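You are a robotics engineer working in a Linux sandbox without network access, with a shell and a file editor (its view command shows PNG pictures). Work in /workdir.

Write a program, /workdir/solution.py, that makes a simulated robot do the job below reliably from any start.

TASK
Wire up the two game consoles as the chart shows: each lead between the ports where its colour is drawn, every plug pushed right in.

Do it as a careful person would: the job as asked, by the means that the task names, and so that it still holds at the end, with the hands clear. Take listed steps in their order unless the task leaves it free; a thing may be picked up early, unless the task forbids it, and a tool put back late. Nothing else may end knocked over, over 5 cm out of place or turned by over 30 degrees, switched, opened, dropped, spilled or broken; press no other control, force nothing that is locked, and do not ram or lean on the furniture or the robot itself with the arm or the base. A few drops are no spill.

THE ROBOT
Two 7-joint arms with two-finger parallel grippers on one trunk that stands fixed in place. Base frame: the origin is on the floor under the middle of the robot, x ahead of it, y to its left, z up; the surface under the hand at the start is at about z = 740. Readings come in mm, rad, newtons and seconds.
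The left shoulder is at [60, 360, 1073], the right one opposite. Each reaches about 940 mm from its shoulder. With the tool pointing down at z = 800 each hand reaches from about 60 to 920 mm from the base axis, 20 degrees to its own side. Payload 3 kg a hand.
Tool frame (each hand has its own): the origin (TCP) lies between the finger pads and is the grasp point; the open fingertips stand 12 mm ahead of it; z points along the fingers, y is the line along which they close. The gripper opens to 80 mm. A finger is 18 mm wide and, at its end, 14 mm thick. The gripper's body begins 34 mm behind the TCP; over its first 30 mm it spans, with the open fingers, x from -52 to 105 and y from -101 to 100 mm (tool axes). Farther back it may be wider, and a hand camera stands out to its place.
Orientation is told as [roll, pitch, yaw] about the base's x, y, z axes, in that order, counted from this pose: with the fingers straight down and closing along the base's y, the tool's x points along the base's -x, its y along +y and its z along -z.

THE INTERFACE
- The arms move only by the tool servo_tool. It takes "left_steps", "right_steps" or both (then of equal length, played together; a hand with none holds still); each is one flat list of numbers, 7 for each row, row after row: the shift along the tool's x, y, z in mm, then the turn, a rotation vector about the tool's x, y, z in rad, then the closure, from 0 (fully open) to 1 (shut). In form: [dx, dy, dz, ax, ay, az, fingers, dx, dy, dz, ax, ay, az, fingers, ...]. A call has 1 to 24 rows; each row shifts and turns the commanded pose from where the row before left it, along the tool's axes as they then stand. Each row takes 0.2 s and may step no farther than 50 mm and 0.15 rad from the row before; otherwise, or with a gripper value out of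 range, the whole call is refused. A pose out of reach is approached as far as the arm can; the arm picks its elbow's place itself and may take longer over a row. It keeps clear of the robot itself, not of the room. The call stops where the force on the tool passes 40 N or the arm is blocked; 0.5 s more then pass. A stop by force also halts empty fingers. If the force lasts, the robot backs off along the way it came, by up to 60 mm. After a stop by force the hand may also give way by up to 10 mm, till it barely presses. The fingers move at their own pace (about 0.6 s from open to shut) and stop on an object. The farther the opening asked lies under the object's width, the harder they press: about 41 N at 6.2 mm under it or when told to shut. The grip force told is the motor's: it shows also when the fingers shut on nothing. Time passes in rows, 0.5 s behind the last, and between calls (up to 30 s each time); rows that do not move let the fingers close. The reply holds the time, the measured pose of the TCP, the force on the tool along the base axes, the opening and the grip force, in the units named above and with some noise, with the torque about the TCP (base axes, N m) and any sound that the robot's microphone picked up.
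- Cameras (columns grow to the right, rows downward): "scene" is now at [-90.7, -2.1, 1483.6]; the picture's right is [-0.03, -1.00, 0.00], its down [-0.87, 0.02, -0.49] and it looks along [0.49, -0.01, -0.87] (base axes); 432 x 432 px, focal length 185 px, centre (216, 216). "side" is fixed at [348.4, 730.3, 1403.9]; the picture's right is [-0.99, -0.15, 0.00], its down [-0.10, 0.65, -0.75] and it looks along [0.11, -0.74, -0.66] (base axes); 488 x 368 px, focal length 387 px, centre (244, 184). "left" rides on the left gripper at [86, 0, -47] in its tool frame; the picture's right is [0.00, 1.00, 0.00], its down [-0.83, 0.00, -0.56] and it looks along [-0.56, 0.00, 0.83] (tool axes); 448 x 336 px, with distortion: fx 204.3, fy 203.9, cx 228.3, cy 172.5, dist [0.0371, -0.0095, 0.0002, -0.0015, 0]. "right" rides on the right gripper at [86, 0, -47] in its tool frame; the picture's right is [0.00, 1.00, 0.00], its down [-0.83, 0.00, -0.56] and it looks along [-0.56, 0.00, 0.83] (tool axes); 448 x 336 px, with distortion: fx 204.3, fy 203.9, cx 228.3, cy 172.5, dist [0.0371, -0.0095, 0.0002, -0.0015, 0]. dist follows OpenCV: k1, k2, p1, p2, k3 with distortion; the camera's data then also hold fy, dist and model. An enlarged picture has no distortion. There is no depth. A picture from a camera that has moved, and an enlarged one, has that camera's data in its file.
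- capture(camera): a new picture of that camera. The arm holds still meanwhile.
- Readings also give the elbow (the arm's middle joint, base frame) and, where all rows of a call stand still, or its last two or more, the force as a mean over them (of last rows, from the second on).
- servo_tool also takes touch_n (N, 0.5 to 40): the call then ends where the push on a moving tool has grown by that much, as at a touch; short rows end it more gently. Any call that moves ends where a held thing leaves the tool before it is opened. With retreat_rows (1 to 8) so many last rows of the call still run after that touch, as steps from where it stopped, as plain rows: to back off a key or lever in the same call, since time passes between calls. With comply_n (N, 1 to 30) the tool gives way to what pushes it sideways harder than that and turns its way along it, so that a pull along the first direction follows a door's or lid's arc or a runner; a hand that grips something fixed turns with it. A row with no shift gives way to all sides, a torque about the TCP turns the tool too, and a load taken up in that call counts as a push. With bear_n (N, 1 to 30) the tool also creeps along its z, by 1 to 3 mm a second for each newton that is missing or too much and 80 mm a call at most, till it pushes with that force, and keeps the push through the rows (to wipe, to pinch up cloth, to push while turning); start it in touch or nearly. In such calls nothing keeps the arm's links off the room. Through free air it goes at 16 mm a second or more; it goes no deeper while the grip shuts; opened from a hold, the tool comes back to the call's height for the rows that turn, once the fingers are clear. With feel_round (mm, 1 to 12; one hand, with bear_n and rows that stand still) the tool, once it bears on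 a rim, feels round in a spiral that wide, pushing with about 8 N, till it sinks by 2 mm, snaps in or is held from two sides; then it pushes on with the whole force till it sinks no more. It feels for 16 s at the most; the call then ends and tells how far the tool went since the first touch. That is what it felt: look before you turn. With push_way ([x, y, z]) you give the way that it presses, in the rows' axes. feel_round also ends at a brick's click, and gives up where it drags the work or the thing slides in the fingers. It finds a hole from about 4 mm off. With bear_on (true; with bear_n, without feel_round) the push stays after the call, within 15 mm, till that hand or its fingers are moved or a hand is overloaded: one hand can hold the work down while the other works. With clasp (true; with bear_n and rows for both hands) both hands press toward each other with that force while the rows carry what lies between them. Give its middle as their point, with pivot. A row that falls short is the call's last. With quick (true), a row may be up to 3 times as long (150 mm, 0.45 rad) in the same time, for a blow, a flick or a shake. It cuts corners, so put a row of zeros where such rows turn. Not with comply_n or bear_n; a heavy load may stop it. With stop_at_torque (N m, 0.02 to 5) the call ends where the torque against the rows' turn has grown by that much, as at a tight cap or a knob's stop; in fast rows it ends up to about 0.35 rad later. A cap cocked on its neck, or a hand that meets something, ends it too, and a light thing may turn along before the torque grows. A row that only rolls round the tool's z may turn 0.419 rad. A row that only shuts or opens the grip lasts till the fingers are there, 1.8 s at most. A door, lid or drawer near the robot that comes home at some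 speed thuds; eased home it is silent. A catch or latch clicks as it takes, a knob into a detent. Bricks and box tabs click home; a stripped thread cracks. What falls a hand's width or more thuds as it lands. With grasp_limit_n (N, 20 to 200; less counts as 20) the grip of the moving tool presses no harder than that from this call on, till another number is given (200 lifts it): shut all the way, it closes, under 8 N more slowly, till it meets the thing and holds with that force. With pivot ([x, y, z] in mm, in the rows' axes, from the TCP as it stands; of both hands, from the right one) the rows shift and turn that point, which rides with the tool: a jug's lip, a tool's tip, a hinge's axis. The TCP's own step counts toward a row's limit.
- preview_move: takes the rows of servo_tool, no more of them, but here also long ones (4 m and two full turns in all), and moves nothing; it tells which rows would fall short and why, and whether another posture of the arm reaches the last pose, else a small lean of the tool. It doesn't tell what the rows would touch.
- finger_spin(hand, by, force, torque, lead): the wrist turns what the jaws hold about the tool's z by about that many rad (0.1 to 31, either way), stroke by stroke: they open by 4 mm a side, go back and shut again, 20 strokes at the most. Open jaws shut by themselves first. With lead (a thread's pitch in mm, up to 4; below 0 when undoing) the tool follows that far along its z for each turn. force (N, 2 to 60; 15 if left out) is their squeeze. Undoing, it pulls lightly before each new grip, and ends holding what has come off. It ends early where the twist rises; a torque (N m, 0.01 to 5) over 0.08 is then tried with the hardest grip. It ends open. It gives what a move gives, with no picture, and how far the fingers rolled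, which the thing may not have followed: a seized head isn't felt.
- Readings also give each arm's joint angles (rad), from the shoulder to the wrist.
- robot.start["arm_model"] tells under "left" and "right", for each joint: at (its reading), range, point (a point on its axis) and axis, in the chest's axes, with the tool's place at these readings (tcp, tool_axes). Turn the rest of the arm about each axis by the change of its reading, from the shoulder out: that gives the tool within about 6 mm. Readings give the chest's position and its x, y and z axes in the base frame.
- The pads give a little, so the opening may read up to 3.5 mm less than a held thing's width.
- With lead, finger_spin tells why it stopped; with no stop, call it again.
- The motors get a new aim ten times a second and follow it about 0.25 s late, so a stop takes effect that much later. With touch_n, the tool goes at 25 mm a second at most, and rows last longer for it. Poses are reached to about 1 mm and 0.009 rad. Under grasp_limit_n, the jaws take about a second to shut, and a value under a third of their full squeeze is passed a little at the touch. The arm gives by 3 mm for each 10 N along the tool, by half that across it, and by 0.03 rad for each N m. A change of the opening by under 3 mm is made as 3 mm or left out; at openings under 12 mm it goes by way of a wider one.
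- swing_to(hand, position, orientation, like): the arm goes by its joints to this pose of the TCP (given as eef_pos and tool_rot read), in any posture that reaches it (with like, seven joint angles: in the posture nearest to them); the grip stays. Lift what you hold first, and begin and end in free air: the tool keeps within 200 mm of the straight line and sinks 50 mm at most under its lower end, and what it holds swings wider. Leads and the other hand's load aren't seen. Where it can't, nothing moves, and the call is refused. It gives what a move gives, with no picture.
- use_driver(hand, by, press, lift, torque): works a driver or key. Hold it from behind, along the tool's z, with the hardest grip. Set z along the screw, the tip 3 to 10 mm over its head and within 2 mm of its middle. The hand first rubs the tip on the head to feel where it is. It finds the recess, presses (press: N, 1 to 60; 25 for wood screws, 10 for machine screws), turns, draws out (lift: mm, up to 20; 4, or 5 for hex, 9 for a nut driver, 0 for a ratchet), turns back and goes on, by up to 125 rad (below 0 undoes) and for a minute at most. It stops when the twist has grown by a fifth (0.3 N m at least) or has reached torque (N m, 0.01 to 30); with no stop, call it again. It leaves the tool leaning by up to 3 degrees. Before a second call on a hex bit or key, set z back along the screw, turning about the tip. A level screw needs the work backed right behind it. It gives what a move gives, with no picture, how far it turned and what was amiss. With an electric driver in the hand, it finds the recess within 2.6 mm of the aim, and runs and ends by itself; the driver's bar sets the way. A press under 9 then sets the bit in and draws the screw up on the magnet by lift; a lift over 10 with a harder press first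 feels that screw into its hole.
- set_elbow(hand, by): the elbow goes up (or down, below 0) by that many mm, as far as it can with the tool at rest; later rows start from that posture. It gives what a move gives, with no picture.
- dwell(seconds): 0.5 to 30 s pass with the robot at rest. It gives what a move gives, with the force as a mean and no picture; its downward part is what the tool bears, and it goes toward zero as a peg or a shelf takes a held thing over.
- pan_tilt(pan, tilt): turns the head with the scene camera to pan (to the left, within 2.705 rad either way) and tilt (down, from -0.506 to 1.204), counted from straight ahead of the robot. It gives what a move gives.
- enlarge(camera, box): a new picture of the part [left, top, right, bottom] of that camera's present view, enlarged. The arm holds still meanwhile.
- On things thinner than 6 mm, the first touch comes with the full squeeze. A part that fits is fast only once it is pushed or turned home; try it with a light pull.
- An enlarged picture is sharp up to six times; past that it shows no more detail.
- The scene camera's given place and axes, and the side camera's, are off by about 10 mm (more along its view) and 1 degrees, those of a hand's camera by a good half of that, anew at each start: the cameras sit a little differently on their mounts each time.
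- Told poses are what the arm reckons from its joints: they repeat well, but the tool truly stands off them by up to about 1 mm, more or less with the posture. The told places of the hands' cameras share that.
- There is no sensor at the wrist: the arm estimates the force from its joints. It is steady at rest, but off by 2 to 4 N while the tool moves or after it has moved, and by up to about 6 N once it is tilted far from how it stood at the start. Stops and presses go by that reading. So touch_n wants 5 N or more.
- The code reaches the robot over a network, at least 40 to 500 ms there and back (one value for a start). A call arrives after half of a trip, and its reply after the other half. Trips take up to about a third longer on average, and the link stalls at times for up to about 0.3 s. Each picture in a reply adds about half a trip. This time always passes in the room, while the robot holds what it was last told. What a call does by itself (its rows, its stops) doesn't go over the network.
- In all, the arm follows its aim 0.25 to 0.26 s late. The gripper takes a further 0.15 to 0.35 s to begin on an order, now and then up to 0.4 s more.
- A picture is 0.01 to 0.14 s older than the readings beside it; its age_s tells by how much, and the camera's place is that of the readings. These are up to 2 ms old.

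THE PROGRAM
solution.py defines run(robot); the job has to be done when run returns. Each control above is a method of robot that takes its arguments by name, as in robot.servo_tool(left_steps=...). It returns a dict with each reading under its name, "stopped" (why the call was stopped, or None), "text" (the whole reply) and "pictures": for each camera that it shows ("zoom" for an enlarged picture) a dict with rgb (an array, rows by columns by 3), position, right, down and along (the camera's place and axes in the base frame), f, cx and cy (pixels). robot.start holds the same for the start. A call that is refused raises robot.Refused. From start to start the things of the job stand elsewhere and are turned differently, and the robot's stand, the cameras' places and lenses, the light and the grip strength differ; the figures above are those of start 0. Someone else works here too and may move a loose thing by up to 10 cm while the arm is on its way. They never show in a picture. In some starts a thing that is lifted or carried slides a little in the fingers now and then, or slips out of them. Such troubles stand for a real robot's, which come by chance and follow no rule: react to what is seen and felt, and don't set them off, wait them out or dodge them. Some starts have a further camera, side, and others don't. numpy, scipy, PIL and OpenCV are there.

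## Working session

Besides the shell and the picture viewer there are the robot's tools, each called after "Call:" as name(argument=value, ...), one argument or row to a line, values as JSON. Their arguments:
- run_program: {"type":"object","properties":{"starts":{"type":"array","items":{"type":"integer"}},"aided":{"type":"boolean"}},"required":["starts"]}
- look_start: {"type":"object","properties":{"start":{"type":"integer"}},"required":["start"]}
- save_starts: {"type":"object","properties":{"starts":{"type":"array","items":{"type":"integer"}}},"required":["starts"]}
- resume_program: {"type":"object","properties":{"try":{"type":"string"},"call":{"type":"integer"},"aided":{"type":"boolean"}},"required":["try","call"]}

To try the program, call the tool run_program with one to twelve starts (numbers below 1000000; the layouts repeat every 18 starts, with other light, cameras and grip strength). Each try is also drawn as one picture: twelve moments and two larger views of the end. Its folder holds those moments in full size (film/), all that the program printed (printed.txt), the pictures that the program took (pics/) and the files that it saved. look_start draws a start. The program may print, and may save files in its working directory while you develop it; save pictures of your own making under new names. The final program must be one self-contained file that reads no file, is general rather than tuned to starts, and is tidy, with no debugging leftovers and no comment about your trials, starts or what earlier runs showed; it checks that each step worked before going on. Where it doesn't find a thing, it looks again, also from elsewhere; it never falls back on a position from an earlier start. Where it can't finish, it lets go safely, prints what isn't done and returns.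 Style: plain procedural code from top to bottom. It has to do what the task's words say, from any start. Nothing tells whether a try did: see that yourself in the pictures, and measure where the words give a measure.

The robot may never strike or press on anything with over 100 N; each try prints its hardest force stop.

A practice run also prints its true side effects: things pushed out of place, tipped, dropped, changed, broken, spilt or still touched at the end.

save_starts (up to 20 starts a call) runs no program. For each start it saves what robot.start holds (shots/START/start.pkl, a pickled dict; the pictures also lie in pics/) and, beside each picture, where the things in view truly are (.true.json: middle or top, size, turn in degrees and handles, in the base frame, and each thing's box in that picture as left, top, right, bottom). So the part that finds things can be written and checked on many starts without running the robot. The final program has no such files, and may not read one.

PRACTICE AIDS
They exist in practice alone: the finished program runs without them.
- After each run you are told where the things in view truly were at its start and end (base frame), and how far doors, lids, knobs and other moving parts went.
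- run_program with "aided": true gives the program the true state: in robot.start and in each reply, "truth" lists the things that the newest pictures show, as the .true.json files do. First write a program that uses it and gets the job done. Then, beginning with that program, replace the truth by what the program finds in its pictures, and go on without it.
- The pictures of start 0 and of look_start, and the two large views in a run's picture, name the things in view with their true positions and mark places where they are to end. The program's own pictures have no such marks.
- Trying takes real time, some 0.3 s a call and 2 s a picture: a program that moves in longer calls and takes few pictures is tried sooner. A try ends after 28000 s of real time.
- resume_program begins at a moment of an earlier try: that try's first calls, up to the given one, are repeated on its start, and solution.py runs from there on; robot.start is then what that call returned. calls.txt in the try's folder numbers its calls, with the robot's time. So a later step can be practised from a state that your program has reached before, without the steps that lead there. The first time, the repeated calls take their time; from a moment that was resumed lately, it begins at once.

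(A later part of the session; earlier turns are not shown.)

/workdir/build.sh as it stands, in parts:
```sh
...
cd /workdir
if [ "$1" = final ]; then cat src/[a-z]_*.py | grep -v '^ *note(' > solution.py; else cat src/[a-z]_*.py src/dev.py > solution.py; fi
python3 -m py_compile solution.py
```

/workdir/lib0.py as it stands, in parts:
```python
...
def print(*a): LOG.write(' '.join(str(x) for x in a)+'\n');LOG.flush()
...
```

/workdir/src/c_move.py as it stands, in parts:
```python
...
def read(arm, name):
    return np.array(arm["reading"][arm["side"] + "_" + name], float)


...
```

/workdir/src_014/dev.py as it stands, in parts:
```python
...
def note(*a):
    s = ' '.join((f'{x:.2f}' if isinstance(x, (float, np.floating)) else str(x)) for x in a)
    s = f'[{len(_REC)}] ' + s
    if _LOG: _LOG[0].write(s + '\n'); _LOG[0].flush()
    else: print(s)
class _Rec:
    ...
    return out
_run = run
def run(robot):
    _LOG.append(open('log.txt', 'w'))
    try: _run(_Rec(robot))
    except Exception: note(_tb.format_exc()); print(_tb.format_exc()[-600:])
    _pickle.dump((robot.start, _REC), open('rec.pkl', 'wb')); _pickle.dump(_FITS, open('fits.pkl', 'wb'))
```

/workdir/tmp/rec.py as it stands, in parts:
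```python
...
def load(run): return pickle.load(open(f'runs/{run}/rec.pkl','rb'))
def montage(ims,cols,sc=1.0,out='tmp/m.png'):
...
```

Call:
run_program(
  starts=[9,18,1,2,3,5,6,7,8,10,13,17],
  aided=true,
)

```text
start 9: the program ran to its end; ended at 605 s after 414 calls; force stops 0; side effects: none; picture: runs/015_start9/film.png
truly, at the start (base frame, mm): yellow lead middle [289.0, 213.0, 742.0]; yellow plug middle [451.0, 391.0, 746.0], turned -94.0 degrees; yellow plug middle [407.0, 4.0, 746.0], turned -97.0 degrees; green lead middle [286.0, 262.0, 745.0]; green plug middle [369.0, 317.0, 745.0], turned -85.0 degrees; green plug middle [371.0, 217.0, 745.0], turned -86.0 degrees; blue lead middle [331.0, 118.0, 743.0]; blue plug middle [410.0, 172.0, 746.0], turned -85.0 degrees; blue plug middle [419.0, 79.0, 746.0], turned -85.0 degrees; red lead middle [281.0, -247.0, 742.0]; red plug middle [396.0, -50.0, 746.0], turned -82.0 degrees; red plug middle [443.0, -407.0, 746.0], turned -82.0 degrees; white lead middle [374.0, -150.0, 743.0]; white plug middle [475.0, -142.0, 746.0], turned -119.0 degrees; white plug middle [421.0, -240.0, 746.0], turned -119.0 degrees; small monitor middle [597.0, -268.0, 841.0], turned -91.0 degrees
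truly, at the end (base frame, mm): yellow lead middle [358.0, 191.0, 750.0]; yellow plug middle [489.0, 386.0, 774.0], turned -89.0 degrees; yellow plug middle [510.0, -9.0, 774.0], turned -91.0 degrees; green lead middle [417.0, 258.0, 763.0]; green plug middle [491.0, 316.0, 774.0], turned -89.0 degrees; green plug middle [509.0, 209.0, 774.0], turned -90.0 degrees; blue lead middle [426.0, 93.0, 762.0]; blue plug middle [509.0, 140.0, 774.0], turned -91.0 degrees; blue plug middle [509.0, 47.0, 773.0], turned -90.0 degrees; red lead middle [364.0, -244.0, 751.0]; red plug middle [513.0, -70.0, 774.0], turned -90.0 degrees; red plug middle [504.0, -431.0, 774.0], turned -98.0 degrees; white lead middle [412.0, -175.0, 762.0]; white plug middle [510.0, -127.0, 773.0], turned -90.0 degrees; white plug middle [481.0, -237.0, 774.0], turned -91.0 degrees; speaker middle [581.0, -442.0, 826.0], turned -98.0 degrees
At the monitor VIDEO: the right hand did not get where it was sent.
Laying the plug down where it is: the right hand did not get where it was sent.
At the speaker AUDIO: the right hand did not get where it was sent.
All ten plugs are home.

start 18: the program ran to its end; ended at 542 s after 403 calls; force stops 0; side effects: none; picture: runs/015_start18/film.png
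truly, at the start (base frame, mm): yellow lead middle [243.0, 192.0, 733.0]; yellow plug middle [399.0, 376.0, 746.0], turned -95.0 degrees; yellow plug middle [367.0, -13.0, 746.0], turned -95.0 degrees; green lead middle [278.0, 246.0, 743.0]; green plug middle [366.0, 290.0, 745.0], turned -94.0 degrees; green plug middle [359.0, 190.0, 745.0], turned -94.0 degrees; blue lead middle [363.0, 139.0, 743.0]; blue plug middle [462.0, 142.0, 746.0], turned -122.0 degrees; blue plug middle [413.0, 63.0, 746.0], turned -122.0 degrees; red lead middle [283.0, -124.0, 743.0]; red plug middle [466.0, 12.0, 746.0], turned -106.0 degrees; red plug middle [369.0, -335.0, 746.0], turned -106.0 degrees; white lead middle [372.0, -186.0, 743.0]; white plug middle [468.0, -153.0, 746.0], turned -104.0 degrees; white plug middle [442.0, -261.0, 746.0], turned -104.0 degrees; small monitor middle [615.0, -268.0, 841.0], turned -90.0 degrees
truly, at the end (base frame, mm): yellow lead middle [362.0, 185.0, 748.0]; yellow plug middle [497.0, 380.0, 774.0], turned -90.0 degrees; yellow plug middle [510.0, -10.0, 773.0], turned -90.0 degrees; green lead middle [420.0, 261.0, 761.0]; green plug middle [496.0, 311.0, 773.0], turned -91.0 degrees; green plug middle [509.0, 209.0, 774.0], turned -87.0 degrees; blue lead middle [428.0, 85.0, 763.0]; blue plug middle [509.0, 140.0, 774.0], turned -90.0 degrees; blue plug middle [510.0, 47.0, 774.0], turned -90.0 degrees; red lead middle [371.0, -250.0, 751.0]; red plug middle [513.0, -70.0, 774.0], turned -90.0 degrees; red plug middle [509.0, -439.0, 774.0], turned -86.0 degrees; white lead middle [421.0, -180.0, 761.0]; white plug middle [510.0, -127.0, 773.0], turned -90.0 degrees; white plug middle [499.0, -239.0, 774.0], turned -90.0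 degrees; speaker middle [587.0, -433.0, 826.0], turned -86.0 degrees
At the cream console LINK: the green plug has slid in the fingers.
All ten plugs are home.

start 1: the program ran to its end; ended at 332 s after 243 calls; force stops 0; side effects: none; picture: runs/015_start1/film.png
truly, at the start (base frame, mm): yellow lead middle [285.0, 198.0, 742.0]; yellow plug middle [443.0, 379.0, 746.0], turned -96.0 degrees; yellow plug middle [405.0, -9.0, 746.0], turned -96.0 degrees; green lead middle [317.0, 183.0, 744.0]; green plug middle [414.0, 192.0, 745.0], turned -116.0 degrees; green plug middle [373.0, 101.0, 746.0], turned -116.0 degrees; blue lead middle [354.0, 101.0, 743.0]; blue plug middle [441.0, 141.0, 746.0], turned -95.0 degrees; blue plug middle [434.0, 48.0, 746.0], turned -94.0 degrees; red lead middle [291.0, -282.0, 742.0]; red plug middle [421.0, -94.0, 746.0], turned -87.0 degrees; red plug middle [442.0, -453.0, 746.0], turned -87.0 degrees; white lead middle [377.0, -190.0, 743.0]; white plug middle [462.0, -136.0, 746.0], turned -91.0 degrees; white plug middle [460.0, -247.0, 746.0], turned -91.0 degrees; cream console middle [594.0, 178.0, 790.0], turned -88.0 degrees
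truly, at the end (base frame, mm): yellow lead middle [285.0, 198.0, 742.0]; yellow plug middle [443.0, 379.0, 746.0], turned -96.0 degrees; yellow plug middle [405.0, -9.0, 746.0], turned -96.0 degrees; green lead middle [409.0, 258.0, 763.0]; green plug middle [494.0, 310.0, 774.0], turned -86.0 degrees; green plug middle [492.0, 211.0, 774.0], turned -88.0 degrees; blue lead middle [419.0, 89.0, 763.0]; blue plug middle [494.0, 141.0, 774.0], turned -88.0 degrees; blue plug middle [510.0, 47.0, 774.0], turned -90.0 degrees; red lead middle [291.0, -282.0, 742.0]; red plug middle [421.0, -94.0, 746.0], turned -87.0 degrees; red plug middle [442.0, -453.0, 746.0], turned -87.0 degrees; white lead middle [417.0, -176.0, 762.0]; white plug middle [510.0, -127.0, 773.0], turned -90.0 degrees; white plug middle [491.0, -235.0, 774.0], turned -91.0 degrees; small monitor middle [606.0, -266.0, 841.0], turned -90.0 degrees
At the monitor VIDEO: the right hand cannot be lifted.
Giving up: the right hand cannot be lifted.
While parking: the right hand cannot be lifted.
Not done: grey console VIDEO, switch IN 2, switch AUDIO, speaker AUDIO

start 2: the program ran to its end; ended at 908 s after 598 calls; force stops 0; side effects: none; picture: runs/015_start2/film.png
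truly, at the start (base frame, mm): yellow lead middle [347.0, 132.0, 740.0]; yellow plug middle [438.0, 354.0, 746.0], turned -77.0 degrees; yellow plug middle [527.0, -26.0, 746.0], turned -77.0 degrees; green lead middle [403.0, 224.0, 743.0]; green plug middle [464.0, 301.0, 745.0], turned -69.0 degrees; green plug middle [500.0, 208.0, 745.0], turned -69.0 degrees; blue lead middle [467.0, 118.0, 743.0]; blue plug middle [557.0, 150.0, 746.0], turned -100.0 degrees; blue plug middle [542.0, 58.0, 746.0], turned -100.0 degrees; red lead middle [384.0, -239.0, 742.0]; red plug middle [566.0, -101.0, 746.0], turned -105.0 degrees; red plug middle [473.0, -449.0, 746.0], turned -105.0 degrees; white lead middle [454.0, -265.0, 743.0]; white plug middle [511.0, -181.0, 746.0], turned -67.0 degrees; white plug middle [554.0, -284.0, 746.0], turned -67.0 degrees; small monitor middle [725.0, -268.0, 841.0], turned -90.0 degrees
truly, at the end (base frame, mm): yellow lead middle [468.0, 180.0, 750.0]; yellow plug middle [610.0, 380.0, 774.0], turned -90.0 degrees; yellow plug middle [610.0, -9.0, 774.0], turned -90.0 degrees; green lead middle [526.0, 261.0, 762.0]; green plug middle [609.0, 310.0, 774.0], turned -90.0 degrees; green plug middle [608.0, 210.0, 774.0], turned -90.0 degrees; blue lead middle [527.0, 94.0, 760.0]; blue plug middle [608.0, 140.0, 774.0], turned -91.0 degrees; blue plug middle [610.0, 47.0, 773.0], turned -90.0 degrees; red lead middle [458.0, -239.0, 750.0]; red plug middle [613.0, -70.0, 774.0], turned -90.0 degrees; red plug middle [591.0, -433.0, 774.0], turned -102.0 degrees; white lead middle [528.0, -181.0, 759.0]; white plug middle [610.0, -126.0, 773.0], turned -90.0 degrees; white plug middle [610.0, -238.0, 774.0], turned -90.0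 degrees; speaker middle [668.0, -449.0, 826.0], turned -102.0 degrees
At the switch IN 2: the yellow plug has slid in the fingers.
At the speaker AUDIO: the plug in the speaker AUDIO port is not home.
At the speaker AUDIO: the red plug is not where it seemed to be.
At the speaker AUDIO: the red plug is not where it seemed to be.
At the speaker AUDIO: the red plug is not where it seemed to be.
At the speaker AUDIO: the red plug is not where it seemed to be.
At the speaker AUDIO: the red plug is not where it seemed to be.
At the speaker AUDIO: the red plug is not where it seemed to be.
At the speaker AUDIO: the red plug lies where it cannot be taken.
At the speaker AUDIO: the red plug lies where it cannot be taken.
At the speaker AUDIO: the red plug lies where it cannot be taken.
At the speaker AUDIO: the red plug lies where it cannot be taken.
At the speaker AUDIO: the red plug lies where it cannot be taken.
At the speaker AUDIO: the red plug lies where it cannot be taken.
At the speaker AUDIO: the red plug lies where it cannot be taken.
At the speaker AUDIO: the red plug lies where it cannot be taken.
At the speaker AUDIO: the red plug lies where it cannot be taken.
Not done: speaker AUDIO

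start 3: the program ran to its end; ended at 756 s after 538 calls; force stops 0; side effects: none; picture: runs/015_start3/film.png
truly, at the start (base frame, mm): yellow lead middle [312.0, 224.0, 742.0]; yellow plug middle [452.0, 427.0, 746.0], turned -81.0 degrees; yellow plug middle [463.0, 38.0, 746.0], turned -89.0 degrees; green lead middle [321.0, 305.0, 743.0]; green plug middle [406.0, 351.0, 745.0], turned -92.0 degrees; green plug middle [404.0, 251.0, 745.0], turned -94.0 degrees; blue lead middle [360.0, 165.0, 743.0]; blue plug middle [455.0, 169.0, 746.0], turned -117.0 degrees; blue plug middle [413.0, 86.0, 746.0], turned -117.0 degrees; red lead middle [326.0, -199.0, 742.0]; red plug middle [476.0, -27.0, 746.0], turned -93.0 degrees; red plug middle [456.0, -386.0, 746.0], turned -93.0 degrees; white lead middle [325.0, -162.0, 745.0]; white plug middle [376.0, -78.0, 746.0], turned -69.0 degrees; white plug middle [429.0, -181.0, 746.0], turned -69.0 degrees; small monitor middle [611.0, -217.0, 841.0], turned -92.0 degrees
truly, at the end (base frame, mm): yellow lead middle [367.0, 232.0, 750.0]; yellow plug middle [510.0, 430.0, 774.0], turned -89.0 degrees; yellow plug middle [510.0, 40.0, 774.0], turned -90.0 degrees; green lead middle [426.0, 310.0, 762.0]; green plug middle [509.0, 360.0, 774.0], turned -90.0 degrees; green plug middle [510.0, 259.0, 774.0], turned -89.0 degrees; blue lead middle [427.0, 143.0, 761.0]; blue plug middle [509.0, 190.0, 773.0], turned -91.0 degrees; blue plug middle [510.0, 97.0, 773.0], turned -90.0 degrees; red lead middle [369.0, -200.0, 751.0]; red plug middle [512.0, -20.0, 774.0], turned -90.0 degrees; red plug middle [512.0, -382.0, 774.0], turned -90.0 degrees; white lead middle [419.0, -126.0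, 761.0]; white plug middle [509.0, -77.0, 774.0], turned -91.0 degrees; white plug middle [496.0, -184.0, 774.0], turned -92.0 degrees; speaker middle [591.0, -382.0, 826.0], turned -90.0 degrees
e red plug is not where it seemed to be.
Looking again: the switch AUDIO port was not found.
Looking again: the switch AUDIO port was not found.
Looking again: the front of the switch was not found.
At the switch AUDIO: the switch was not made out.
Looking again: the switch AUDIO port was not found.
Looking again: the switch AUDIO port was not found.
Looking again: the switch AUDIO port was not found.
At the switch AUDIO: the switch was not made out.
Looking again: the switch AUDIO port was not found.
At the switch AUDIO: the red plug is not where it seemed to be.
Looking again: the switch AUDIO port was not found.
Looking again: the switch AUDIO port was not found.
Looking again: the switch AUDIO port was not found.
At the switch: the switch was not made out.
At the switch AUDIO: the red plug is not where it seemed to be.
Looking again: the switch AUDIO port was not found.
Looking again: the switch AUDIO port was not found.
Looking again: the switch AUDIO port was not found.
At the switch AUDIO: the switch was not made out.
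Looking again: the switch AUDIO port was not found.
Looking again: the switch AUDIO port was not found.
Looking again: the switch AUDIO port was not found.
At the switch AUDIO: the switch was not made out.
Looking again: the switch AUDIO port was not found.
Looking again: the switch AUDIO port was not found.
Looking again: the switch AUDIO port was not found.
At the switch AUDIO: the switch was not made out.
Looking again: the switch AUDIO port was not found.
Looking again: the switch AUDIO port was not found.
Looking again: the switch AUDIO port was not found.
At the switch: the switch was not made out.
Looking again: the switch AUDIO port was not found.
Looking again: the switch AUDIO port was not found.
Looking again: the switch AUDIO port was not found.
At the switch AUDIO: the switch was not made out.
Looking again: the switch AUDIO port was not found.
Looking again: the switch AUDIO port was not found.
Looking again: the switch AUDIO port was not found.
At the switch AUDIO: the switch was not made out.
Looking again: the switch AUDIO port was not found.
Looking again: the switch AUDIO port was not found.
Looking again: the switch AUDIO port was not found.
At the switch AUDIO: the switch was not made out.
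Looking again: the switch AUDIO port was not found.
Looking again: the switch AUDIO port was not found.
Looking again: the switch AUDIO port was not found.
At the switch AUDIO: the switch was not made out.
Not done: switch AUDIO

start 5: the program ran to its end; ended at 746 s after 506 calls; force stops 0; side effects: none; picture: runs/015_start5/film.png
truly, at the start (base frame, mm): yellow lead middle [325.0, 210.0, 720.0]; yellow plug middle [473.0, 393.0, 746.0], turned -94.0 degrees; yellow plug middle [443.0, 4.0, 746.0], turned -95.0 degrees; green lead middle [341.0, 292.0, 743.0]; green plug middle [433.0, 323.0, 745.0], turned -102.0 degrees; green plug middle [413.0, 225.0, 745.0], turned -102.0 degrees; blue lead middle [395.0, 98.0, 743.0]; blue plug middle [468.0, 160.0, 746.0], turned -79.0 degrees; blue plug middle [486.0, 69.0, 746.0], turned -79.0 degrees; red lead middle [407.0, -189.0, 742.0]; red plug middle [577.0, -15.0, 746.0], turned -100.0 degrees; red plug middle [513.0, -370.0, 746.0], turned -100.0 degrees; white lead middle [475.0, -28.0, 746.0]; white plug middle [569.0, 31.0, 746.0], turned -104.0 degrees; white plug middle [541.0, -77.0, 746.0], turned -104.0 degrees; small monitor middle [725.0, -218.0, 841.0], turned -90.0 degrees
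truly, at the end (base frame, mm): yellow lead middle [453.0, 221.0, 750.0]; yellow plug middle [590.0, 425.0, 774.0], turned -77.0 degrees; yellow plug middle [610.0, 40.0, 774.0], turned -90.0 degrees; green lead middle [524.0, 302.0, 762.0]; green plug middle [606.0, 357.0, 774.0], turned -78.0 degrees; green plug middle [608.0, 260.0, 774.0], turned -90.0 degrees; blue lead middle [526.0, 143.0, 762.0]; blue plug middle [608.0, 190.0, 774.0], turned -90.0 degrees; blue plug middle [609.0, 97.0, 773.0], turned -90.0 degrees; red lead middle [461.0, -213.0, 750.0]; red plug middle [611.0, -20.0, 774.0], turned -90.0 degrees; red plug middle [589.0, -385.0, 773.0], turned -87.0 degrees; white lead middle [533.0, -156.0, 765.0]; white plug middle [610.0, -77.0, 773.0], turned -90.0 degrees; white plug middle [609.0, -188.0, 774.0], turned -91.0 degrees; speaker middle [667.0, -380.0, 826.0], turned -86.0 degrees
ng again: the switch AUDIO port was not found.
Looking again: the switch AUDIO port was not found.
At the switch AUDIO: the switch was not made out.
Looking again: the switch AUDIO port was not found.
Looking again: the switch AUDIO port was not found.
Looking again: the switch AUDIO port was not found.
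At the switch AUDIO: the switch was not made out.
Looking again: the switch AUDIO port was not found.
At the switch AUDIO: the red plug is not where it seemed to be.
Looking again: the switch AUDIO port was not found.
Looking again: the switch AUDIO port was not found.
At the switch: the switch IN 1 port was not made out.
Looking again: the switch AUDIO port was not found.
Looking again: the switch AUDIO port was not found.
Looking again: the switch AUDIO port was not found.
At the switch AUDIO: the switch was not made out.
Looking again: the switch AUDIO port was not found.
Looking again: the switch AUDIO port was not found.
Looking again: the switch AUDIO port was not found.
At the switch AUDIO: the switch was not made out.
Looking again: the switch AUDIO port was not found.
Looking again: the switch AUDIO port was not found.
Looking again: the switch AUDIO port was not found.
At the switch AUDIO: the switch was not made out.
Looking again: the switch AUDIO port was not found.
Looking again: the switch AUDIO port was not found.
Looking again: the switch AUDIO port was not found.
At the switch AUDIO: the switch was not made out.
Looking again: the switch AUDIO port was not found.
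Looking again: the switch AUDIO port was not found.
Looking again: the switch AUDIO port was not found.
At the switch: the switch was not made out.
Looking again: the switch AUDIO port was not found.
Looking again: the switch AUDIO port was not found.
Looking again: the switch AUDIO port was not found.
At the switch AUDIO: the switch was not made out.
Looking again: the switch AUDIO port was not found.
Looking again: the switch AUDIO port was not found.
Looking again: the switch AUDIO port was not found.
At the switch AUDIO: the switch was not made out.
Looking again: the switch AUDIO port was not found.
Looking again: the switch AUDIO port was not found.
Looking again: the switch AUDIO port was not found.
At the switch AUDIO: the switch was not made out.
Looking again: the switch AUDIO port was not found.
Looking again: the switch AUDIO port was not found.
Looking again: the switch AUDIO port was not found.
At the switch AUDIO: the switch was not made out.
Not done: switch AUDIO

start 6: the program ran to its end; ended at 575 s after 374 calls; force stops 0; side effects: none; picture: runs/015_start6/film.png
truly, at the start (base frame, mm): yellow lead middle [448.0, 150.0, 740.0]; yellow plug middle [550.0, 367.0, 746.0], turned -80.0 degrees; yellow plug middle [620.0, -17.0, 746.0], turned -80.0 degrees; green lead middle [555.0, 236.0, 743.0]; green plug middle [638.0, 287.0, 745.0], turned -89.0 degrees; green plug middle [640.0, 187.0, 745.0], turned -89.0 degrees; blue lead middle [525.0, 64.0, 743.0]; blue plug middle [596.0, 128.0, 746.0], turned -77.0 degrees; blue plug middle [616.0, 38.0, 746.0], turned -77.0 degrees; red lead middle [503.0, -226.0, 742.0]; red plug middle [653.0, -54.0, 746.0], turned -93.0 degrees; red plug middle [633.0, -414.0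, 746.0], turned -93.0 degrees; white lead middle [544.0, -202.0, 743.0]; white plug middle [610.0, -125.0, 746.0], turned -73.0 degrees; white plug middle [642.0, -231.0, 746.0], turned -73.0 degrees; small monitor middle [825.0, -268.0, 841.0], turned -90.0 degrees
truly, at the end (base frame, mm): yellow lead middle [567.0, 182.0, 750.0]; yellow plug middle [710.0, 380.0, 774.0], turned -90.0 degrees; yellow plug middle [710.0, -10.0, 774.0], turned -90.0 degrees; green lead middle [626.0, 260.0, 762.0]; green plug middle [709.0, 310.0, 773.0], turned -90.0 degrees; green plug middle [710.0, 210.0, 774.0], turned -90.0 degrees; blue lead middle [627.0, 94.0, 762.0]; blue plug middle [710.0, 140.0, 774.0], turned -91.0 degrees; blue plug middle [709.0, 47.0, 773.0], turned -90.0 degrees; red lead middle [570.0, -243.0, 751.0]; red plug middle [711.0, -70.0, 774.0], turned -90.0 degrees; red plug middle [712.0, -430.0, 774.0], turned -90.0 degrees; white lead middle [625.0, -182.0, 762.0]; white plug middle [710.0, -127.0, 774.0], turned -90.0 degrees; white plug middle [708.0, -238.0, 774.0], turned -90.0 degrees; speaker middle [791.0, -430.0, 826.0], turned -90.0 degrees
All ten plugs are home.

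start 7: the program ran to its end; ended at 533 s after 391 calls; force stops 0; side effects: none; picture: runs/015_start7/film.png
truly, at the start (base frame, mm): yellow lead middle [377.0, 247.0, 742.0]; yellow plug middle [569.0, 391.0, 746.0], turned -107.0 degrees; yellow plug middle [452.0, 19.0, 746.0], turned -107.0 degrees; green lead middle [407.0, 293.0, 743.0]; green plug middle [496.0, 334.0, 745.0], turned -96.0 degrees; green plug middle [486.0, 234.0, 745.0], turned -96.0 degrees; blue lead middle [455.0, 103.0, 743.0]; blue plug middle [520.0, 174.0, 746.0], turned -71.0 degrees; blue plug middle [549.0, 86.0, 746.0], turned -71.0 degrees; red lead middle [393.0, -179.0, 742.0]; red plug middle [564.0, -27.0, 746.0], turned -101.0 degrees; red plug middle [498.0, -381.0, 746.0], turned -101.0 degrees; white lead middle [443.0, -109.0, 743.0]; white plug middle [538.0, -76.0, 746.0], turned -104.0 degrees; white plug middle [512.0, -183.0, 746.0], turned -104.0 degrees; small monitor middle [725.0, -218.0, 841.0], turned -90.0 degrees
truly, at the end (base frame, mm): yellow lead middle [467.0, 240.0, 750.0]; yellow plug middle [610.0, 430.0, 774.0], turned -90.0 degrees; yellow plug middle [610.0, 40.0, 774.0], turned -90.0 degrees; green lead middle [527.0, 311.0, 762.0]; green plug middle [610.0, 360.0, 774.0], turned -90.0 degrees; green plug middle [610.0, 260.0, 774.0], turned -90.0 degrees; blue lead middle [527.0, 144.0, 762.0]; blue plug middle [610.0, 190.0, 774.0], turned -90.0 degrees; blue plug middle [609.0, 97.0, 773.0], turned -90.0 degrees; red lead middle [463.0, -187.0, 751.0]; red plug middle [612.0, -20.0, 774.0], turned -90.0 degrees; red plug middle [599.0, -378.0, 774.0], turned -94.0 degrees; white lead middle [526.0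, -132.0, 761.0]; white plug middle [610.0, -77.0, 773.0], turned -90.0 degrees; white plug middle [610.0, -188.0, 774.0], turned -90.0 degrees; speaker middle [678.0, -383.0, 826.0], turned -94.0 degrees
All ten plugs are home.

start 8: the program ran to its end; ended at 804 s after 529 calls; force stops 0; side effects: none; picture: runs/015_start8/film.png
truly, at the start (base frame, mm): yellow lead middle [454.0, 130.0, 742.0]; yellow plug middle [606.0, 315.0, 746.0], turned -94.0 degrees; yellow plug middle [580.0, -74.0, 746.0], turned -94.0 degrees; green lead middle [489.0, 175.0, 743.0]; green plug middle [570.0, 230.0, 745.0], turned -87.0 degrees; green plug middle [576.0, 130.0, 745.0], turned -87.0 degrees; blue lead middle [503.0, 57.0, 743.0]; blue plug middle [598.0, 64.0, 746.0], turned -115.0 degrees; blue plug middle [559.0, -20.0, 746.0], turned -115.0 degrees; red lead middle [393.0, -302.0, 727.0]; red plug middle [526.0, -120.0, 746.0], turned -87.0 degrees; red plug middle [537.0, -474.0, 746.0], turned -89.0 degrees; white lead middle [517.0, -239.0, 743.0]; white plug middle [601.0, -183.0, 746.0], turned -90.0 degrees; white plug middle [602.0, -294.0, 746.0], turned -90.0 degrees; small monitor middle [764.0, -320.0, 841.0], turned -91.0 degrees
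truly, at the end (base frame, mm): yellow lead middle [516.0, 135.0, 750.0]; yellow plug middle [659.0, 330.0, 774.0], turned -90.0 degrees; yellow plug middle [660.0, -59.0, 774.0], turned -90.0 degrees; green lead middle [576.0, 211.0, 763.0]; green plug middle [659.0, 260.0, 774.0], turned -90.0 degrees; green plug middle [658.0, 160.0, 774.0], turned -90.0 degrees; blue lead middle [577.0, 44.0, 763.0]; blue plug middle [659.0, 90.0, 774.0], turned -90.0 degrees; blue plug middle [660.0, -2.0, 774.0], turned -90.0 degrees; red lead middle [513.0, -290.0, 751.0]; red plug middle [661.0, -119.0, 774.0], turned -90.0 degrees; red plug middle [652.0, -481.0, 774.0], turned -96.0 degrees; white lead middle [570.0, -228.0, 762.0]; white plug middle [659.0, -176.0, 774.0], turned -90.0 degrees; white plug middle [647.0, -287.0, 774.0], turned -91.0 degrees; speaker middle [730.0, -489.0, 826.0], turned -96.0 degrees
itch AUDIO port was not found.
Looking again: the switch AUDIO port was not found.
At the switch AUDIO: the switch was not made out.
Looking again: the switch AUDIO port was not found.
Looking again: the switch AUDIO port was not found.
Looking again: the switch AUDIO port was not found.
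At the switch AUDIO: the switch was not made out.
Looking again: the switch AUDIO port was not found.
Looking again: the switch AUDIO port was not found.
Looking again: the switch AUDIO port was not found.
At the switch AUDIO: the switch was not made out.
Looking again: the switch AUDIO port was not found.
Looking again: the switch AUDIO port was not found.
Looking again: the switch AUDIO port was not found.
At the switch AUDIO: the switch was not made out.
Looking again: the switch AUDIO port was not found.
Looking again: the switch AUDIO port was not found.
Looking again: the switch AUDIO port was not found.
At the switch: the switch was not made out.
Looking again: the switch AUDIO port was not found.
Looking again: the switch AUDIO port was not found.
Looking again: the switch AUDIO port was not found.
At the switch AUDIO: the switch was not made out.
Looking again: the switch AUDIO port was not found.
Looking again: the switch AUDIO port was not found.
Looking again: the switch AUDIO port was not found.
At the switch AUDIO: the switch was not made out.
Looking again: the switch AUDIO port was not found.
Looking again: the switch AUDIO port was not found.
Looking again: the switch AUDIO port was not found.
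At the switch AUDIO: the switch was not made out.
Looking again: the switch AUDIO port was not found.
Looking again: the switch AUDIO port was not found.
Looking again: the switch AUDIO port was not found.
At the switch AUDIO: the switch was not made out.
Looking again: the switch AUDIO port was not found.
Looking again: the switch AUDIO port was not found.
Looking again: the switch AUDIO port was not found.
At the switch: the switch was not made out.
At the switch AUDIO: the red plug is not where it seemed to be.
Looking again: the switch AUDIO port was not found.
At the switch AUDIO: the red plug is not where it seemed to be.
Looking again: the switch AUDIO port was not found.
At the switch AUDIO: the red plug is not where it seemed to be.
Looking again: the switch AUDIO port was not found.
Looking again: the switch AUDIO port was not found.
Looking again: the switch AUDIO port was not found.
At the switch AUDIO: the switch was not made out.
Not done: switch AUDIO

start 10: the program ran to its end; ended at 600 s after 384 calls; force stops 0; side effects: none; picture: runs/015_start10/film.png
truly, at the start (base frame, mm): yellow lead middle [318.0, 139.0, 719.0]; yellow plug middle [432.0, 347.0, 746.0], turned -84.0 degrees; yellow plug middle [469.0, -41.0, 746.0], turned -86.0 degrees; green lead middle [430.0, 295.0, 743.0]; green plug middle [530.0, 324.0, 745.0], turned -111.0 degrees; green plug middle [494.0, 230.0, 745.0], turned -111.0 degrees; blue lead middle [422.0, 27.0, 743.0]; blue plug middle [483.0, 101.0, 746.0], turned -69.0 degrees; blue plug middle [516.0, 14.0, 746.0], turned -69.0 degrees; red lead middle [404.0, -244.0, 742.0]; red plug middle [541.0, -46.0, 746.0], turned -90.0 degrees; red plug middle [542.0, -405.0, 746.0],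 turned -90.0 degrees; white lead middle [453.0, -159.0, 743.0]; white plug middle [539.0, -104.0, 746.0], turned -91.0 degrees; white plug middle [537.0, -215.0, 746.0], turned -91.0 degrees; small monitor middle [725.0, -268.0, 841.0], turned -90.0 degrees
truly, at the end (base frame, mm): yellow lead middle [449.0, 175.0, 750.0]; yellow plug middle [590.0, 381.0, 774.0], turned -81.0 degrees; yellow plug middle [598.0, -9.0, 774.0], turned -91.0 degrees; green lead middle [509.0, 253.0, 762.0]; green plug middle [600.0, 312.0, 774.0], turned -82.0 degrees; green plug middle [585.0, 216.0, 774.0], turned -92.0 degrees; blue lead middle [508.0, 95.0, 762.0]; blue plug middle [582.0, 146.0, 774.0], turned -93.0 degrees; blue plug middle [598.0, 47.0, 773.0], turned -91.0 degrees; red lead middle [453.0, -255.0, 751.0]; red plug middle [599.0, -70.0, 774.0], turned -91.0 degrees; red plug middle [590.0, -436.0, 774.0], turned -99.0 degrees; white lead middle [518.0, -184.0, 761.0]; white plug middle [595.0, -126.0, 773.0], turned -91.0 degrees; white plug middle [608.0, -238.0, 774.0], turned -91.0 degrees; speaker middle [668.0, -449.0, 826.0], turned -99.0 degrees
All ten plugs are home.

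start 13: the program ran to its end; ended at 828 s after 566 calls; force stops 0; side effects: none; picture: runs/015_start13/film.png
truly, at the start (base frame, mm): yellow lead middle [280.0, 178.0, 742.0]; yellow plug middle [399.0, 386.0, 746.0], turned -84.0 degrees; yellow plug middle [439.0, -2.0, 746.0], turned -84.0 degrees; green lead middle [312.0, 232.0, 743.0]; green plug middle [392.0, 288.0, 745.0], turned -85.0 degrees; green plug middle [400.0, 189.0, 745.0], turned -85.0 degrees; blue lead middle [354.0, 100.0, 743.0]; blue plug middle [437.0, 149.0, 746.0], turned -89.0 degrees; blue plug middle [439.0, 56.0, 746.0], turned -89.0 degrees; red lead middle [297.0, -268.0, 742.0]; red plug middle [409.0, -70.0, 746.0], turned -82.0 degrees; red plug middle [462.0, -426.0, 746.0], turned -82.0 degrees; white lead middle [358.0, -194.0, 743.0]; white plug middle [443.0, -139.0, 746.0], turned -90.0 degrees; white plug middle [442.0, -250.0, 746.0], turned -90.0 degrees; small monitor middle [625.0, -268.0, 841.0], turned -90.0 degrees
truly, at the end (base frame, mm): yellow lead middle [350.0, 178.0, 750.0]; yellow plug middle [495.0, 377.0, 774.0], turned -86.0 degrees; yellow plug middle [494.0, -8.0, 774.0], turned -88.0 degrees; green lead middle [420.0, 254.0, 762.0]; green plug middle [499.0, 307.0, 774.0], turned -87.0 degrees; green plug middle [509.0, 210.0, 774.0], turned -89.0 degrees; blue lead middle [419.0, 99.0, 762.0]; blue plug middle [510.0, 140.0, 774.0], turned -91.0 degrees; blue plug middle [492.0, 49.0, 773.0], turned -89.0 degrees; red lead middle [362.0, -256.0, 751.0]; red plug middle [498.0, -68.0, 774.0], turned -88.0 degrees; red plug middle [512.0, -430.0, 774.0], turned -90.0 degrees; white lead middle [420.0, -184.0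, 762.0]; white plug middle [498.0, -124.0, 773.0], turned -90.0 degrees; white plug middle [509.0, -238.0, 774.0], turned -90.0 degrees; speaker middle [590.0, -430.0, 826.0], turned -90.0 degrees
gain: the switch AUDIO port was not found.
Looking again: the switch AUDIO port was not found.
Looking again: the switch AUDIO port was not found.
At the switch AUDIO: the switch was not made out.
Looking again: the switch AUDIO port was not found.
Looking again: the switch AUDIO port was not found.
Looking again: the switch AUDIO port was not found.
At the switch AUDIO: the switch was not made out.
Looking again: the switch AUDIO port was not found.
Looking again: the switch AUDIO port was not found.
Looking again: the switch AUDIO port was not found.
At the switch AUDIO: the switch was not made out.
Looking again: the switch AUDIO port was not found.
Looking again: the switch AUDIO port was not found.
Looking again: the switch AUDIO port was not found.
At the switch: the switch was not made out.
Looking again: the switch AUDIO port was not found.
Looking again: the switch AUDIO port was not found.
Looking again: the switch AUDIO port was not found.
At the switch AUDIO: the switch was not made out.
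Looking again: the switch AUDIO port was not found.
Looking again: the switch AUDIO port was not found.
Looking again: the switch AUDIO port was not found.
At the switch AUDIO: the switch was not made out.
Looking again: the switch AUDIO port was not found.
Looking again: the switch AUDIO port was not found.
Looking again: the switch AUDIO port was not found.
At the switch AUDIO: the switch was not made out.
Looking again: the switch AUDIO port was not found.
Looking again: the switch AUDIO port was not found.
Looking again: the switch AUDIO port was not found.
At the switch AUDIO: the switch was not made out.
Looking again: the switch AUDIO port was not found.
Looking again: the switch AUDIO port was not found.
Looking again: the switch AUDIO port was not found.
At the switch: the switch was not made out.
Looking again: the switch AUDIO port was not found.
Looking again: the switch AUDIO port was not found.
Looking again: the switch AUDIO port was not found.
At the switch AUDIO: the switch was not made out.
At the switch AUDIO: the red plug is not where it seemed to be.
Looking again: the switch AUDIO port was not found.
Looking again: the switch AUDIO port was not found.
At the switch AUDIO: the red plug is not where it seemed to be.
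Looking again: the switch AUDIO port was not found.
Looking again: the switch AUDIO port was not found.
Looking again: the switch AUDIO port was not found.
At the switch AUDIO: the switch was not made out.
Not done: switch AUDIO

start 17: the program ran to its end; ended at 684 s after 541 calls; force stops 0; side effects: none; picture: runs/015_start17/film.png
truly, at the start (base frame, mm): yellow lead middle [302.0, 212.0, 741.0]; yellow plug middle [460.0, 392.0, 746.0], turned -96.0 degrees; yellow plug middle [423.0, 4.0, 747.0], turned -97.0 degrees; green lead middle [411.0, 248.0, 743.0]; green plug middle [464.0, 330.0, 745.0], turned -63.0 degrees; green plug middle [509.0, 241.0, 745.0], turned -63.0 degrees; blue lead middle [407.0, 153.0, 743.0]; blue plug middle [498.0, 184.0, 746.0], turned -100.0 degrees; blue plug middle [481.0, 92.0, 746.0], turned -100.0 degrees; red lead middle [336.0, -217.0, 742.0]; red plug middle [481.0, -41.0, 746.0], turned -92.0 degrees; red plug middle [470.0, -401.0, 746.0], turned -92.0 degrees; white lead middle [419.0, -24.0, 744.0]; white plug middle [512.0, 25.0, 746.0], turned -94.0 degrees; white plug middle [495.0, -86.0, 746.0], turned -92.0 degrees; small monitor middle [675.0, -218.0, 841.0], turned -90.0 degrees
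truly, at the end (base frame, mm): yellow lead middle [422.0, 221.0, 750.0]; yellow plug middle [558.0, 430.0, 774.0], turned -89.0 degrees; yellow plug middle [560.0, 40.0, 774.0], turned -90.0 degrees; green lead middle [476.0, 311.0, 762.0]; green plug middle [559.0, 360.0, 774.0], turned -90.0 degrees; green plug middle [559.0, 260.0, 774.0], turned -90.0 degrees; blue lead middle [477.0, 143.0, 763.0]; blue plug middle [560.0, 190.0, 774.0], turned -90.0 degrees; blue plug middle [560.0, 97.0, 774.0], turned -90.0 degrees; red lead middle [418.0, -229.0, 751.0]; red plug middle [562.0, -20.0, 774.0], turned -89.0 degrees; red plug middle [563.0, -382.0, 773.0], turned -90.0 degrees; white lead middle [481.0, -111.0, 765.0]; white plug middle [560.0, -77.0, 774.0], turned -90.0 degrees; white plug middle [559.0, -187.0, 774.0], turned -94.0 degrees; speaker middle [641.0, -383.0, 826.0], turned -90.0 degrees
d.
At the switch AUDIO: the switch was not made out.
Looking again: the switch AUDIO port was not found.
Looking again: the switch AUDIO port was not found.
At the switch AUDIO: the red plug is not where it seemed to be.
Looking again: the switch AUDIO port was not found.
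Looking again: the switch AUDIO port was not found.
Looking again: the switch AUDIO port was not found.
At the switch AUDIO: the switch was not made out.
Looking again: the switch AUDIO port was not found.
Looking again: the switch AUDIO port was not found.
Looking again: the switch AUDIO port was not found.
At the switch: the switch was not made out.
Looking again: the switch AUDIO port was not found.
Looking again: the switch AUDIO port was not found.
Looking again: the switch AUDIO port was not found.
At the switch AUDIO: the switch was not made out.
Looking again: the switch AUDIO port was not found.
Looking again: the switch AUDIO port was not found.
Looking again: the switch AUDIO port was not found.
At the switch AUDIO: the switch was not made out.
Looking again: the switch AUDIO port was not found.
Looking again: the switch AUDIO port was not found.
Looking again: the switch AUDIO port was not found.
At the switch AUDIO: the switch was not made out.
Looking again: the switch AUDIO port was not found.
Looking again: the switch AUDIO port was not found.
Looking again: the switch AUDIO port was not found.
At the switch AUDIO: the switch was not made out.
Looking again: the switch AUDIO port was not found.
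Looking again: the switch AUDIO port was not found.
Looking again: the switch AUDIO port was not found.
At the switch: the switch was not made out.
Looking again: the switch AUDIO port was not found.
Looking again: the switch AUDIO port was not found.
Looking again: the switch AUDIO port was not found.
At the switch AUDIO: the switch was not made out.
Looking again: the switch AUDIO port was not found.
Looking again: the switch AUDIO port was not found.
Looking again: the switch AUDIO port was not found.
At the switch AUDIO: the switch was not made out.
Looking again: the switch AUDIO port was not found.
Looking again: the switch AUDIO port was not found.
Looking again: the switch AUDIO port was not found.
At the switch AUDIO: the switch was not made out.
Looking again: the switch AUDIO port was not found.
Looking again: the switch AUDIO port was not found.
Looking again: the front of the switch was not found.
At the switch AUDIO: the switch was not made out.
Not done: switch AUDIO
```

```bash
cd /workdir
python3 - <<'E'
s=open('src/dev.py').read()
s=s.replace("_run = run\n","_print = print\n_SAID = []\ndef print(*a):\n    _SAID.append(' '.join(map(str, a)))\n    note('SAID', *a) if _LOG else _print(*a)\n_run = run\n")
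s=s.replace("    else: print(s)","    else: _print(s)").replace("note(_tb.format_exc()); print(_tb.format_exc()[-600:])","note(_tb.format_exc()); _print(_tb.format_exc()[-600:])\n    _print(len(_SAID) - 1, 'remarks;', _SAID[-1:])")
open('src/dev.py','w').write(s)
E
for s in 2 3 8 17; do echo == $s; grep -E 'ports (switch|speaker) AUDIO|in port.*AUDIO|snap|===== .*AUDIO' runs/015_start$s/log.txt | awk '/=====/{n++} n>=1' | head -9 | cut -c1-120; done
python3 - <<'E'
import sys; sys.path[:0]=['/workdir','/workdir/tmp']
import rec,numpy as np
np.set_printoptions(precision=2,suppress=True,linewidth=200)
def show(run,a,b):
  st,R=rec.load(run)
  for i in range(a-1,min(b,len(R))):
    n,kw,r=R[i]
    if 'right_eef_pos' in r: print(i+1,n[:6],len(kw.get('right_steps',[]))//7,'%.0f'%r['clock'],np.array(r['right_eef_pos']).round(),np.array(r['right_tool_rot']),np.array(r['right_joint angles']),np.array(r['right_elbow']).round(),[l[:150] for l in r['text'].split('\n') if 'short' in l or 'limit' in l])
show('015_start1',208,216);show('015_start1',232,243)
E
```

```text
== 2
[314] ===== switch AUDIO red right 0
[316] ports switch AUDIO -0.50 0.00 0.30 0.14
[349] heard: snap
[354] ports switch AUDIO -7.00 -2.40 0.16 0.14
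[354] in port switch AUDIO [0.31 0.63 0.  ] 1.00
[354] ===== speaker AUDIO red right 0
[356] ports speaker AUDIO 0.00 0.40 0.30 0.01
[381] heard: snap
[386] ports speaker AUDIO -6.00 3.20 0.22 0.12
== 3
[302] ===== switch AUDIO red right 0
[304] ports switch AUDIO -0.50 -3.20 0.30 0.14
[332] heard: snap
[337] ports switch AUDIO 6.00 3.20 0.19 0.17
[337] in port switch AUDIO [-1.31  0.86  0.  ] 1.00
[337] ===== speaker AUDIO red right 0
[339] ports speaker AUDIO 0.00 -0.40 0.30 0.02
[390] heard: snap
[395] ports speaker AUDIO 6.50 3.20 0.16 0.14
== 8
[294] ===== switch AUDIO red right 0
[296] ports switch AUDIO 0.00 0.00 0.30 0.20
[323] heard: snap
[328] ports switch AUDIO 6.00 3.20 0.24 0.17
[328] ===== switch AUDIO red right 1
[330] ports switch AUDIO 6.00 2.40 0.21 0.17
[332] ports switch AUDIO -7.50 0.00 0.24 0.23
[334] ports switch AUDIO 7.00 -3.20 0.19 0.18
[334] ===== switch AUDIO red right 2
== 17
[300] ===== switch AUDIO red right 0
[302] ports switch AUDIO -1.00 -3.20 0.30 0.04
[329] heard: snap
[334] ports switch AUDIO 5.00 0.80 0.22 0.12
[334] ===== switch AUDIO red right 1
[336] ports switch AUDIO -45.00 -2.40 0.25 0.24
[338] ports switch AUDIO 5.50 -0.80 0.25 0.18
[344] ===== switch AUDIO red right 2
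[347] ports switch AUDIO 0.50 3.20 0.23 0.22
210 servo_ 8 289 [ 450. -245.  801.] [-0.   -0.5  -0.13] [-1.09  0.67  1.18  2.68 -2.15  0.71  2.05] [ 229. -520. 1302.] []
213 servo_ 4 291 [ 448. -245.  774.] [-0.   -0.5  -0.14] [-1.11  0.88  1.14  2.67 -2.24  0.89  2.  ] [ 244. -566. 1247.] []
214 servo_ 10 293 [ 449. -244.  757.] [-0.   -0.5  -0.14] [-1.19  1.1   1.13  2.67 -2.33  1.05  1.9 ] [ 241. -608. 1184.] []
215 servo_ 3 295 [ 449. -244.  757.] [-0.   -0.5  -0.15] [-1.18  1.1   1.13  2.67 -2.32  1.05  1.91] [ 242. -608. 1184.] []
216 servo_ 5 296 [ 449. -243.  802.] [-0.   -0.5  -0.15] [-1.28  1.03  1.28  2.73 -2.18  1.03  1.86] [ 218. -608. 1215.] []
232 servo_ 5 319 [ 476. -234.  786.] [ 0.   -0.48 -0.01] [-1.21  1.07  1.2   2.62 -2.21  0.93  1.69] [ 236. -606. 1198.] []
233 servo_ 5 320 [ 478. -235.  786.] [ 0.   -0.48 -0.  ] [-1.21  1.07  1.2   2.62 -2.22  0.93  1.69] [ 236. -605. 1197.] []
234 servo_ 7 322 [ 478. -235.  786.] [ 0.   -0.49 -0.  ] [-1.21  1.07  1.2   2.62 -2.23  0.93  1.7 ] [ 236. -606. 1197.] []
235 servo_ 3 324 [ 478. -235.  786.] [ 0.   -0.49 -0.  ] [-1.21  1.07  1.2   2.62 -2.23  0.93  1.7 ] [ 236. -606. 1197.] []
236 servo_ 4 326 [ 462. -235.  818.] [ 0.   -0.49 -0.  ] [-1.29  1.01  1.31  2.7  -2.14  0.92  1.68] [ 212. -607. 1223.] []
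237 servo_ 4 327 [ 418. -253.  868.] [ 0.   -0.29  0.01] [-1.57  0.95  1.58  2.81 -1.68  0.9   1.38] [ 144. -616. 1258.] ["right hand out of reach, approached as far as the arm can: row 2 (row 2: the arm would meet the robot's body; short by 6.0 mm and 0.017 rad)"]
238 servo_ 11 328 [ 418. -253.  868.] [ 0.   -0.29  0.01] [-1.57  0.95  1.58  2.81 -1.68  0.9   1.38] [ 144. -616. 1258.] ["right hand out of reach, approached as far as the arm can: row 1 (row 1: the arm would meet the robot's body; short by 29.0 mm and 0.0 rad)"]
239 servo_ 5 328 [ 418. -253.  868.] [ 0.   -0.29  0.01] [-1.57  0.95  1.58  2.81 -1.68  0.9   1.38] [ 144. -616. 1258.] ["right hand out of reach, approached as far as the arm can: row 1 (row 1: the arm would meet the robot's body; short by 34.0 mm and 0.0 rad)"]
240 servo_ 11 329 [ 418. -253.  868.] [ 0.   -0.29  0.01] [-1.57  0.95  1.58  2.81 -1.68  0.9   1.38] [ 144. -616. 1258.] ["right hand out of reach, approached as far as the arm can: row 1 (row 1: the arm would meet the robot's body; short by 29.0 mm and 0.0 rad)"]
241 servo_ 5 330 [ 418. -253.  868.] [ 0.   -0.29  0.01] [-1.57  0.95  1.58  2.81 -1.68  0.9   1.38] [ 144. -616. 1258.] ["right hand out of reach, approached as far as the arm can: row 1 (row 1: the arm would meet the robot's body; short by 34.0 mm and 0.0 rad)"]
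242 servo_ 11 331 [ 418. -253.  868.] [ 0.   -0.29  0.01] [-1.57  0.95  1.58  2.81 -1.68  0.9   1.38] [ 144. -616. 1258.] ["right hand out of reach, approached as far as the arm can: row 1 (row 1: the arm would meet the robot's body; short by 29.0 mm and 0.0 rad)"]
243 servo_ 5 332 [ 418. -253.  868.] [ 0.   -0.29  0.01] [-1.57  0.95  1.58  2.81 -1.68  0.9   1.38] [ 144. -616. 1258.] ["right hand out of reach, approached as far as the arm can: row 1 (row 1: the arm would meet the robot's body; short by 34.0 mm and 0.0 rad)"]
```

```bash
cd /workdir && cat > tmp/j.py <<'E'
import sys; sys.path[:0]=['/workdir','/workdir/tmp']
import rec,numpy as np,re
np.set_printoptions(precision=2,suppress=True,linewidth=200)
run,side,a,b=sys.argv[1],sys.argv[2],int(sys.argv[3]),int(sys.argv[4])
st,R=rec.load(run)
for i in range(a-1,min(b,len(R))):
    n,kw,r=R[i]
    if isinstance(r,str): print(i+1,n,r[:100]);continue
    if side+'_eef_pos' in r: print(i+1,n[:5],len(kw.get(side+'_steps',[]))//7,np.array(r[side+'_eef_pos']).round(),np.array(r[side+'_tool_rot']),np.array(r[side+'_joint angles']),[l[l.index('(row'):][:70] for l in r['text'].split('\n') if '(row' in l] or '')
E
grep -c ' off ' runs/015_start*/log.txt | tr '\n' ' ' | sed 's/runs.015_start//g; s/.log.txt//g'; echo; grep -E ' off |TROUBLE|=====.*right' runs/015_start9/log.txt | cut -c1-110; python3 - <<'E'
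import sys; sys.path[:0]=['/workdir','/workdir/tmp']
import rec,glob,re
for d in sorted(glob.glob('runs/015_start*')):
    st,R=rec.load(d[5:])
    for i,(n,kw,r) in enumerate(R):
        if n=='servo_tool' and not isinstance(r,str) and '(row' in r['text'] and d[-6:]!='start1':
            s=list(kw)[0][:-6];l=r['text'][r['text'].index('(row'):].split('\n')[0]
            print(d[14:],i+1,s,[round(v) for v in r[s+'_eef_pos']],round(r[s+'_tool_rot'][1],2),l[:95])
E
```

```text
1:7 10:0 13:4 17:0 18:0 2:0 3:2 5:0 6:0 7:0 8:0 9:6 
[168] ===== switch OUT white right 0
[200] ===== monitor VIDEO white right 0
[215] off 24.20 [ 1.03  0.48 -0.58  2.88  0.02 -0.58  0.55]
[215] TROUBLE the right hand did not get where it was sent
[216] off 62.36 [ 1.03  0.48 -0.58  2.89  0.02 -0.59  0.55]
[219] ===== monitor VIDEO white right 1
[220] off 209.85 [ 1.68 -0.08 -1.14  2.45  2.78 -0.57 -2.31]
[287] ===== switch IN 2 yellow right 0
[320] ===== switch AUDIO red right 0
[353] ===== speaker AUDIO red right 0
[360] off 7.53 [ 2.28 -0.38 -2.52  2.97  0.04 -0.57 -0.48]
[361] off 7.17 [ 2.33 -0.37 -2.57  2.97  0.   -0.57 -0.44]
[361] TROUBLE the right hand did not get where it was sent
[362] ===== speaker AUDIO red right 1
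[363] off 122.07 [ 0.94 -0.22 -1.01  2.51  2.86 -0.57 -3.05]
13 221 right [469, -237, 784] -0.5 (row 3: joint 6 at its end (1 is at the shoulder); short by 11.0 mm and 0.0 rad)
13 222 right [470, -237, 782] -0.5 (row 1: joint 6 at its end (1 is at the shoulder); short by 3.0 mm and 0.0 rad)
13 224 right [434, -197, 779] -0.5 (row 6: joint 6 at its end (1 is at the shoulder); short by 5.0 mm and 0.0 rad)
13 557 right [408, -451, 896] -0.43 (row 4: joint 7 at its end (1 is at the shoulder); short by 8.0 mm and 0.035 rad)
13 558 right [407, -451, 900] -0.44 (row 1: joint 1, 7 at its end (1 is at the shoulder); short by 30.0 mm and 0.017 rad)
3 471 right [411, -404, 894] -0.45 (row 4: the arm can't take that pose from this posture; short by 9.0 mm and 0.035 rad)
3 472 right [412, -404, 904] -0.45 (row 1: joint 1, 7 at its end (1 is at the shoulder); short by 25.0 mm and 0.017 rad)
9 215 right [441, -236, 797] -0.5 (row 2: joint 6 at its end (1 is at the shoulder); short by 9.0 mm and 0.0 rad)
9 216 right [438, -238, 797] -0.5 (row 1: joint 6 at its end (1 is at the shoulder); short by 13.0 mm and 0.0 rad)
9 220 right [381, -233, 943] -0.21 (row 5: joint 6 at its end (1 is at the shoulder); short by 27.0 mm and 0.105 rad)
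9 360 right [428, -410, 808] -0.47 (row 7: joint 6 at its end (1 is at the shoulder); short by 7.0 mm and 0.035 rad)
9 361 right [428, -410, 808] -0.47 (row 1: joint 6 at its end (1 is at the shoulder); short by 7.0 mm and 0.035 rad)
9 363 right [380, -410, 949] -0.2 (row 6: joint 5, 6 at its end (1 is at the shoulder); short by 27.0 mm and 0.105 rad)
```

```bash
cd /workdir && grep -h 'front switch' runs/015_start3/log.txt | head -14 | cut -c1-70 | paste - -; python3 - <<'E'
import sys; sys.path[:0]=['/workdir','/workdir/tmp']
import rec
ims=[]
for run,c in (('015_start3',304),('015_start3',337),('015_start17',302),('015_start2',386)):
    st,R=rec.load(run);ims.append((run[9:]+' %d'%c,R[c-1][2]['pictures']['zoom']['rgb'],1))
rec.montage(ims,2,1.3)
E
```

```text
[32] front switch [523.73  11.99] 0.00 0.47 1.00	[135] front switch [523.59  10.  ] 0.00 0.50 1.00
[167] front switch [523.72  10.49] 0.00 0.46 0.96	[171] front switch [524.04  10.  ] 0.00 0.50 1.00
[200] front switch [523.35   9.51] 0.00 0.45 1.00	[270] front switch [524.01   9.51] -0.00 0.43 0.96
[301] front switch [525.95  10.09] -0.04 0.36 0.75	[304] front switch [528.2    9.42] -0.00 0.32 0.83
[337] front switch [525.14   8.95] -0.00 0.24 0.71	[403] front switch [525.3    8.95] 0.00 0.27 0.67
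[410] front switch [527.76   8.97] -0.01 0.32 0.75	[419] front switch [528.36  14.99] -0.00 0.25 0.75
[421] front switch [524.02  15.  ] 0.01 0.29 0.75	[423] front switch [526.16  15.07] -0.03 0.23 0.42
```

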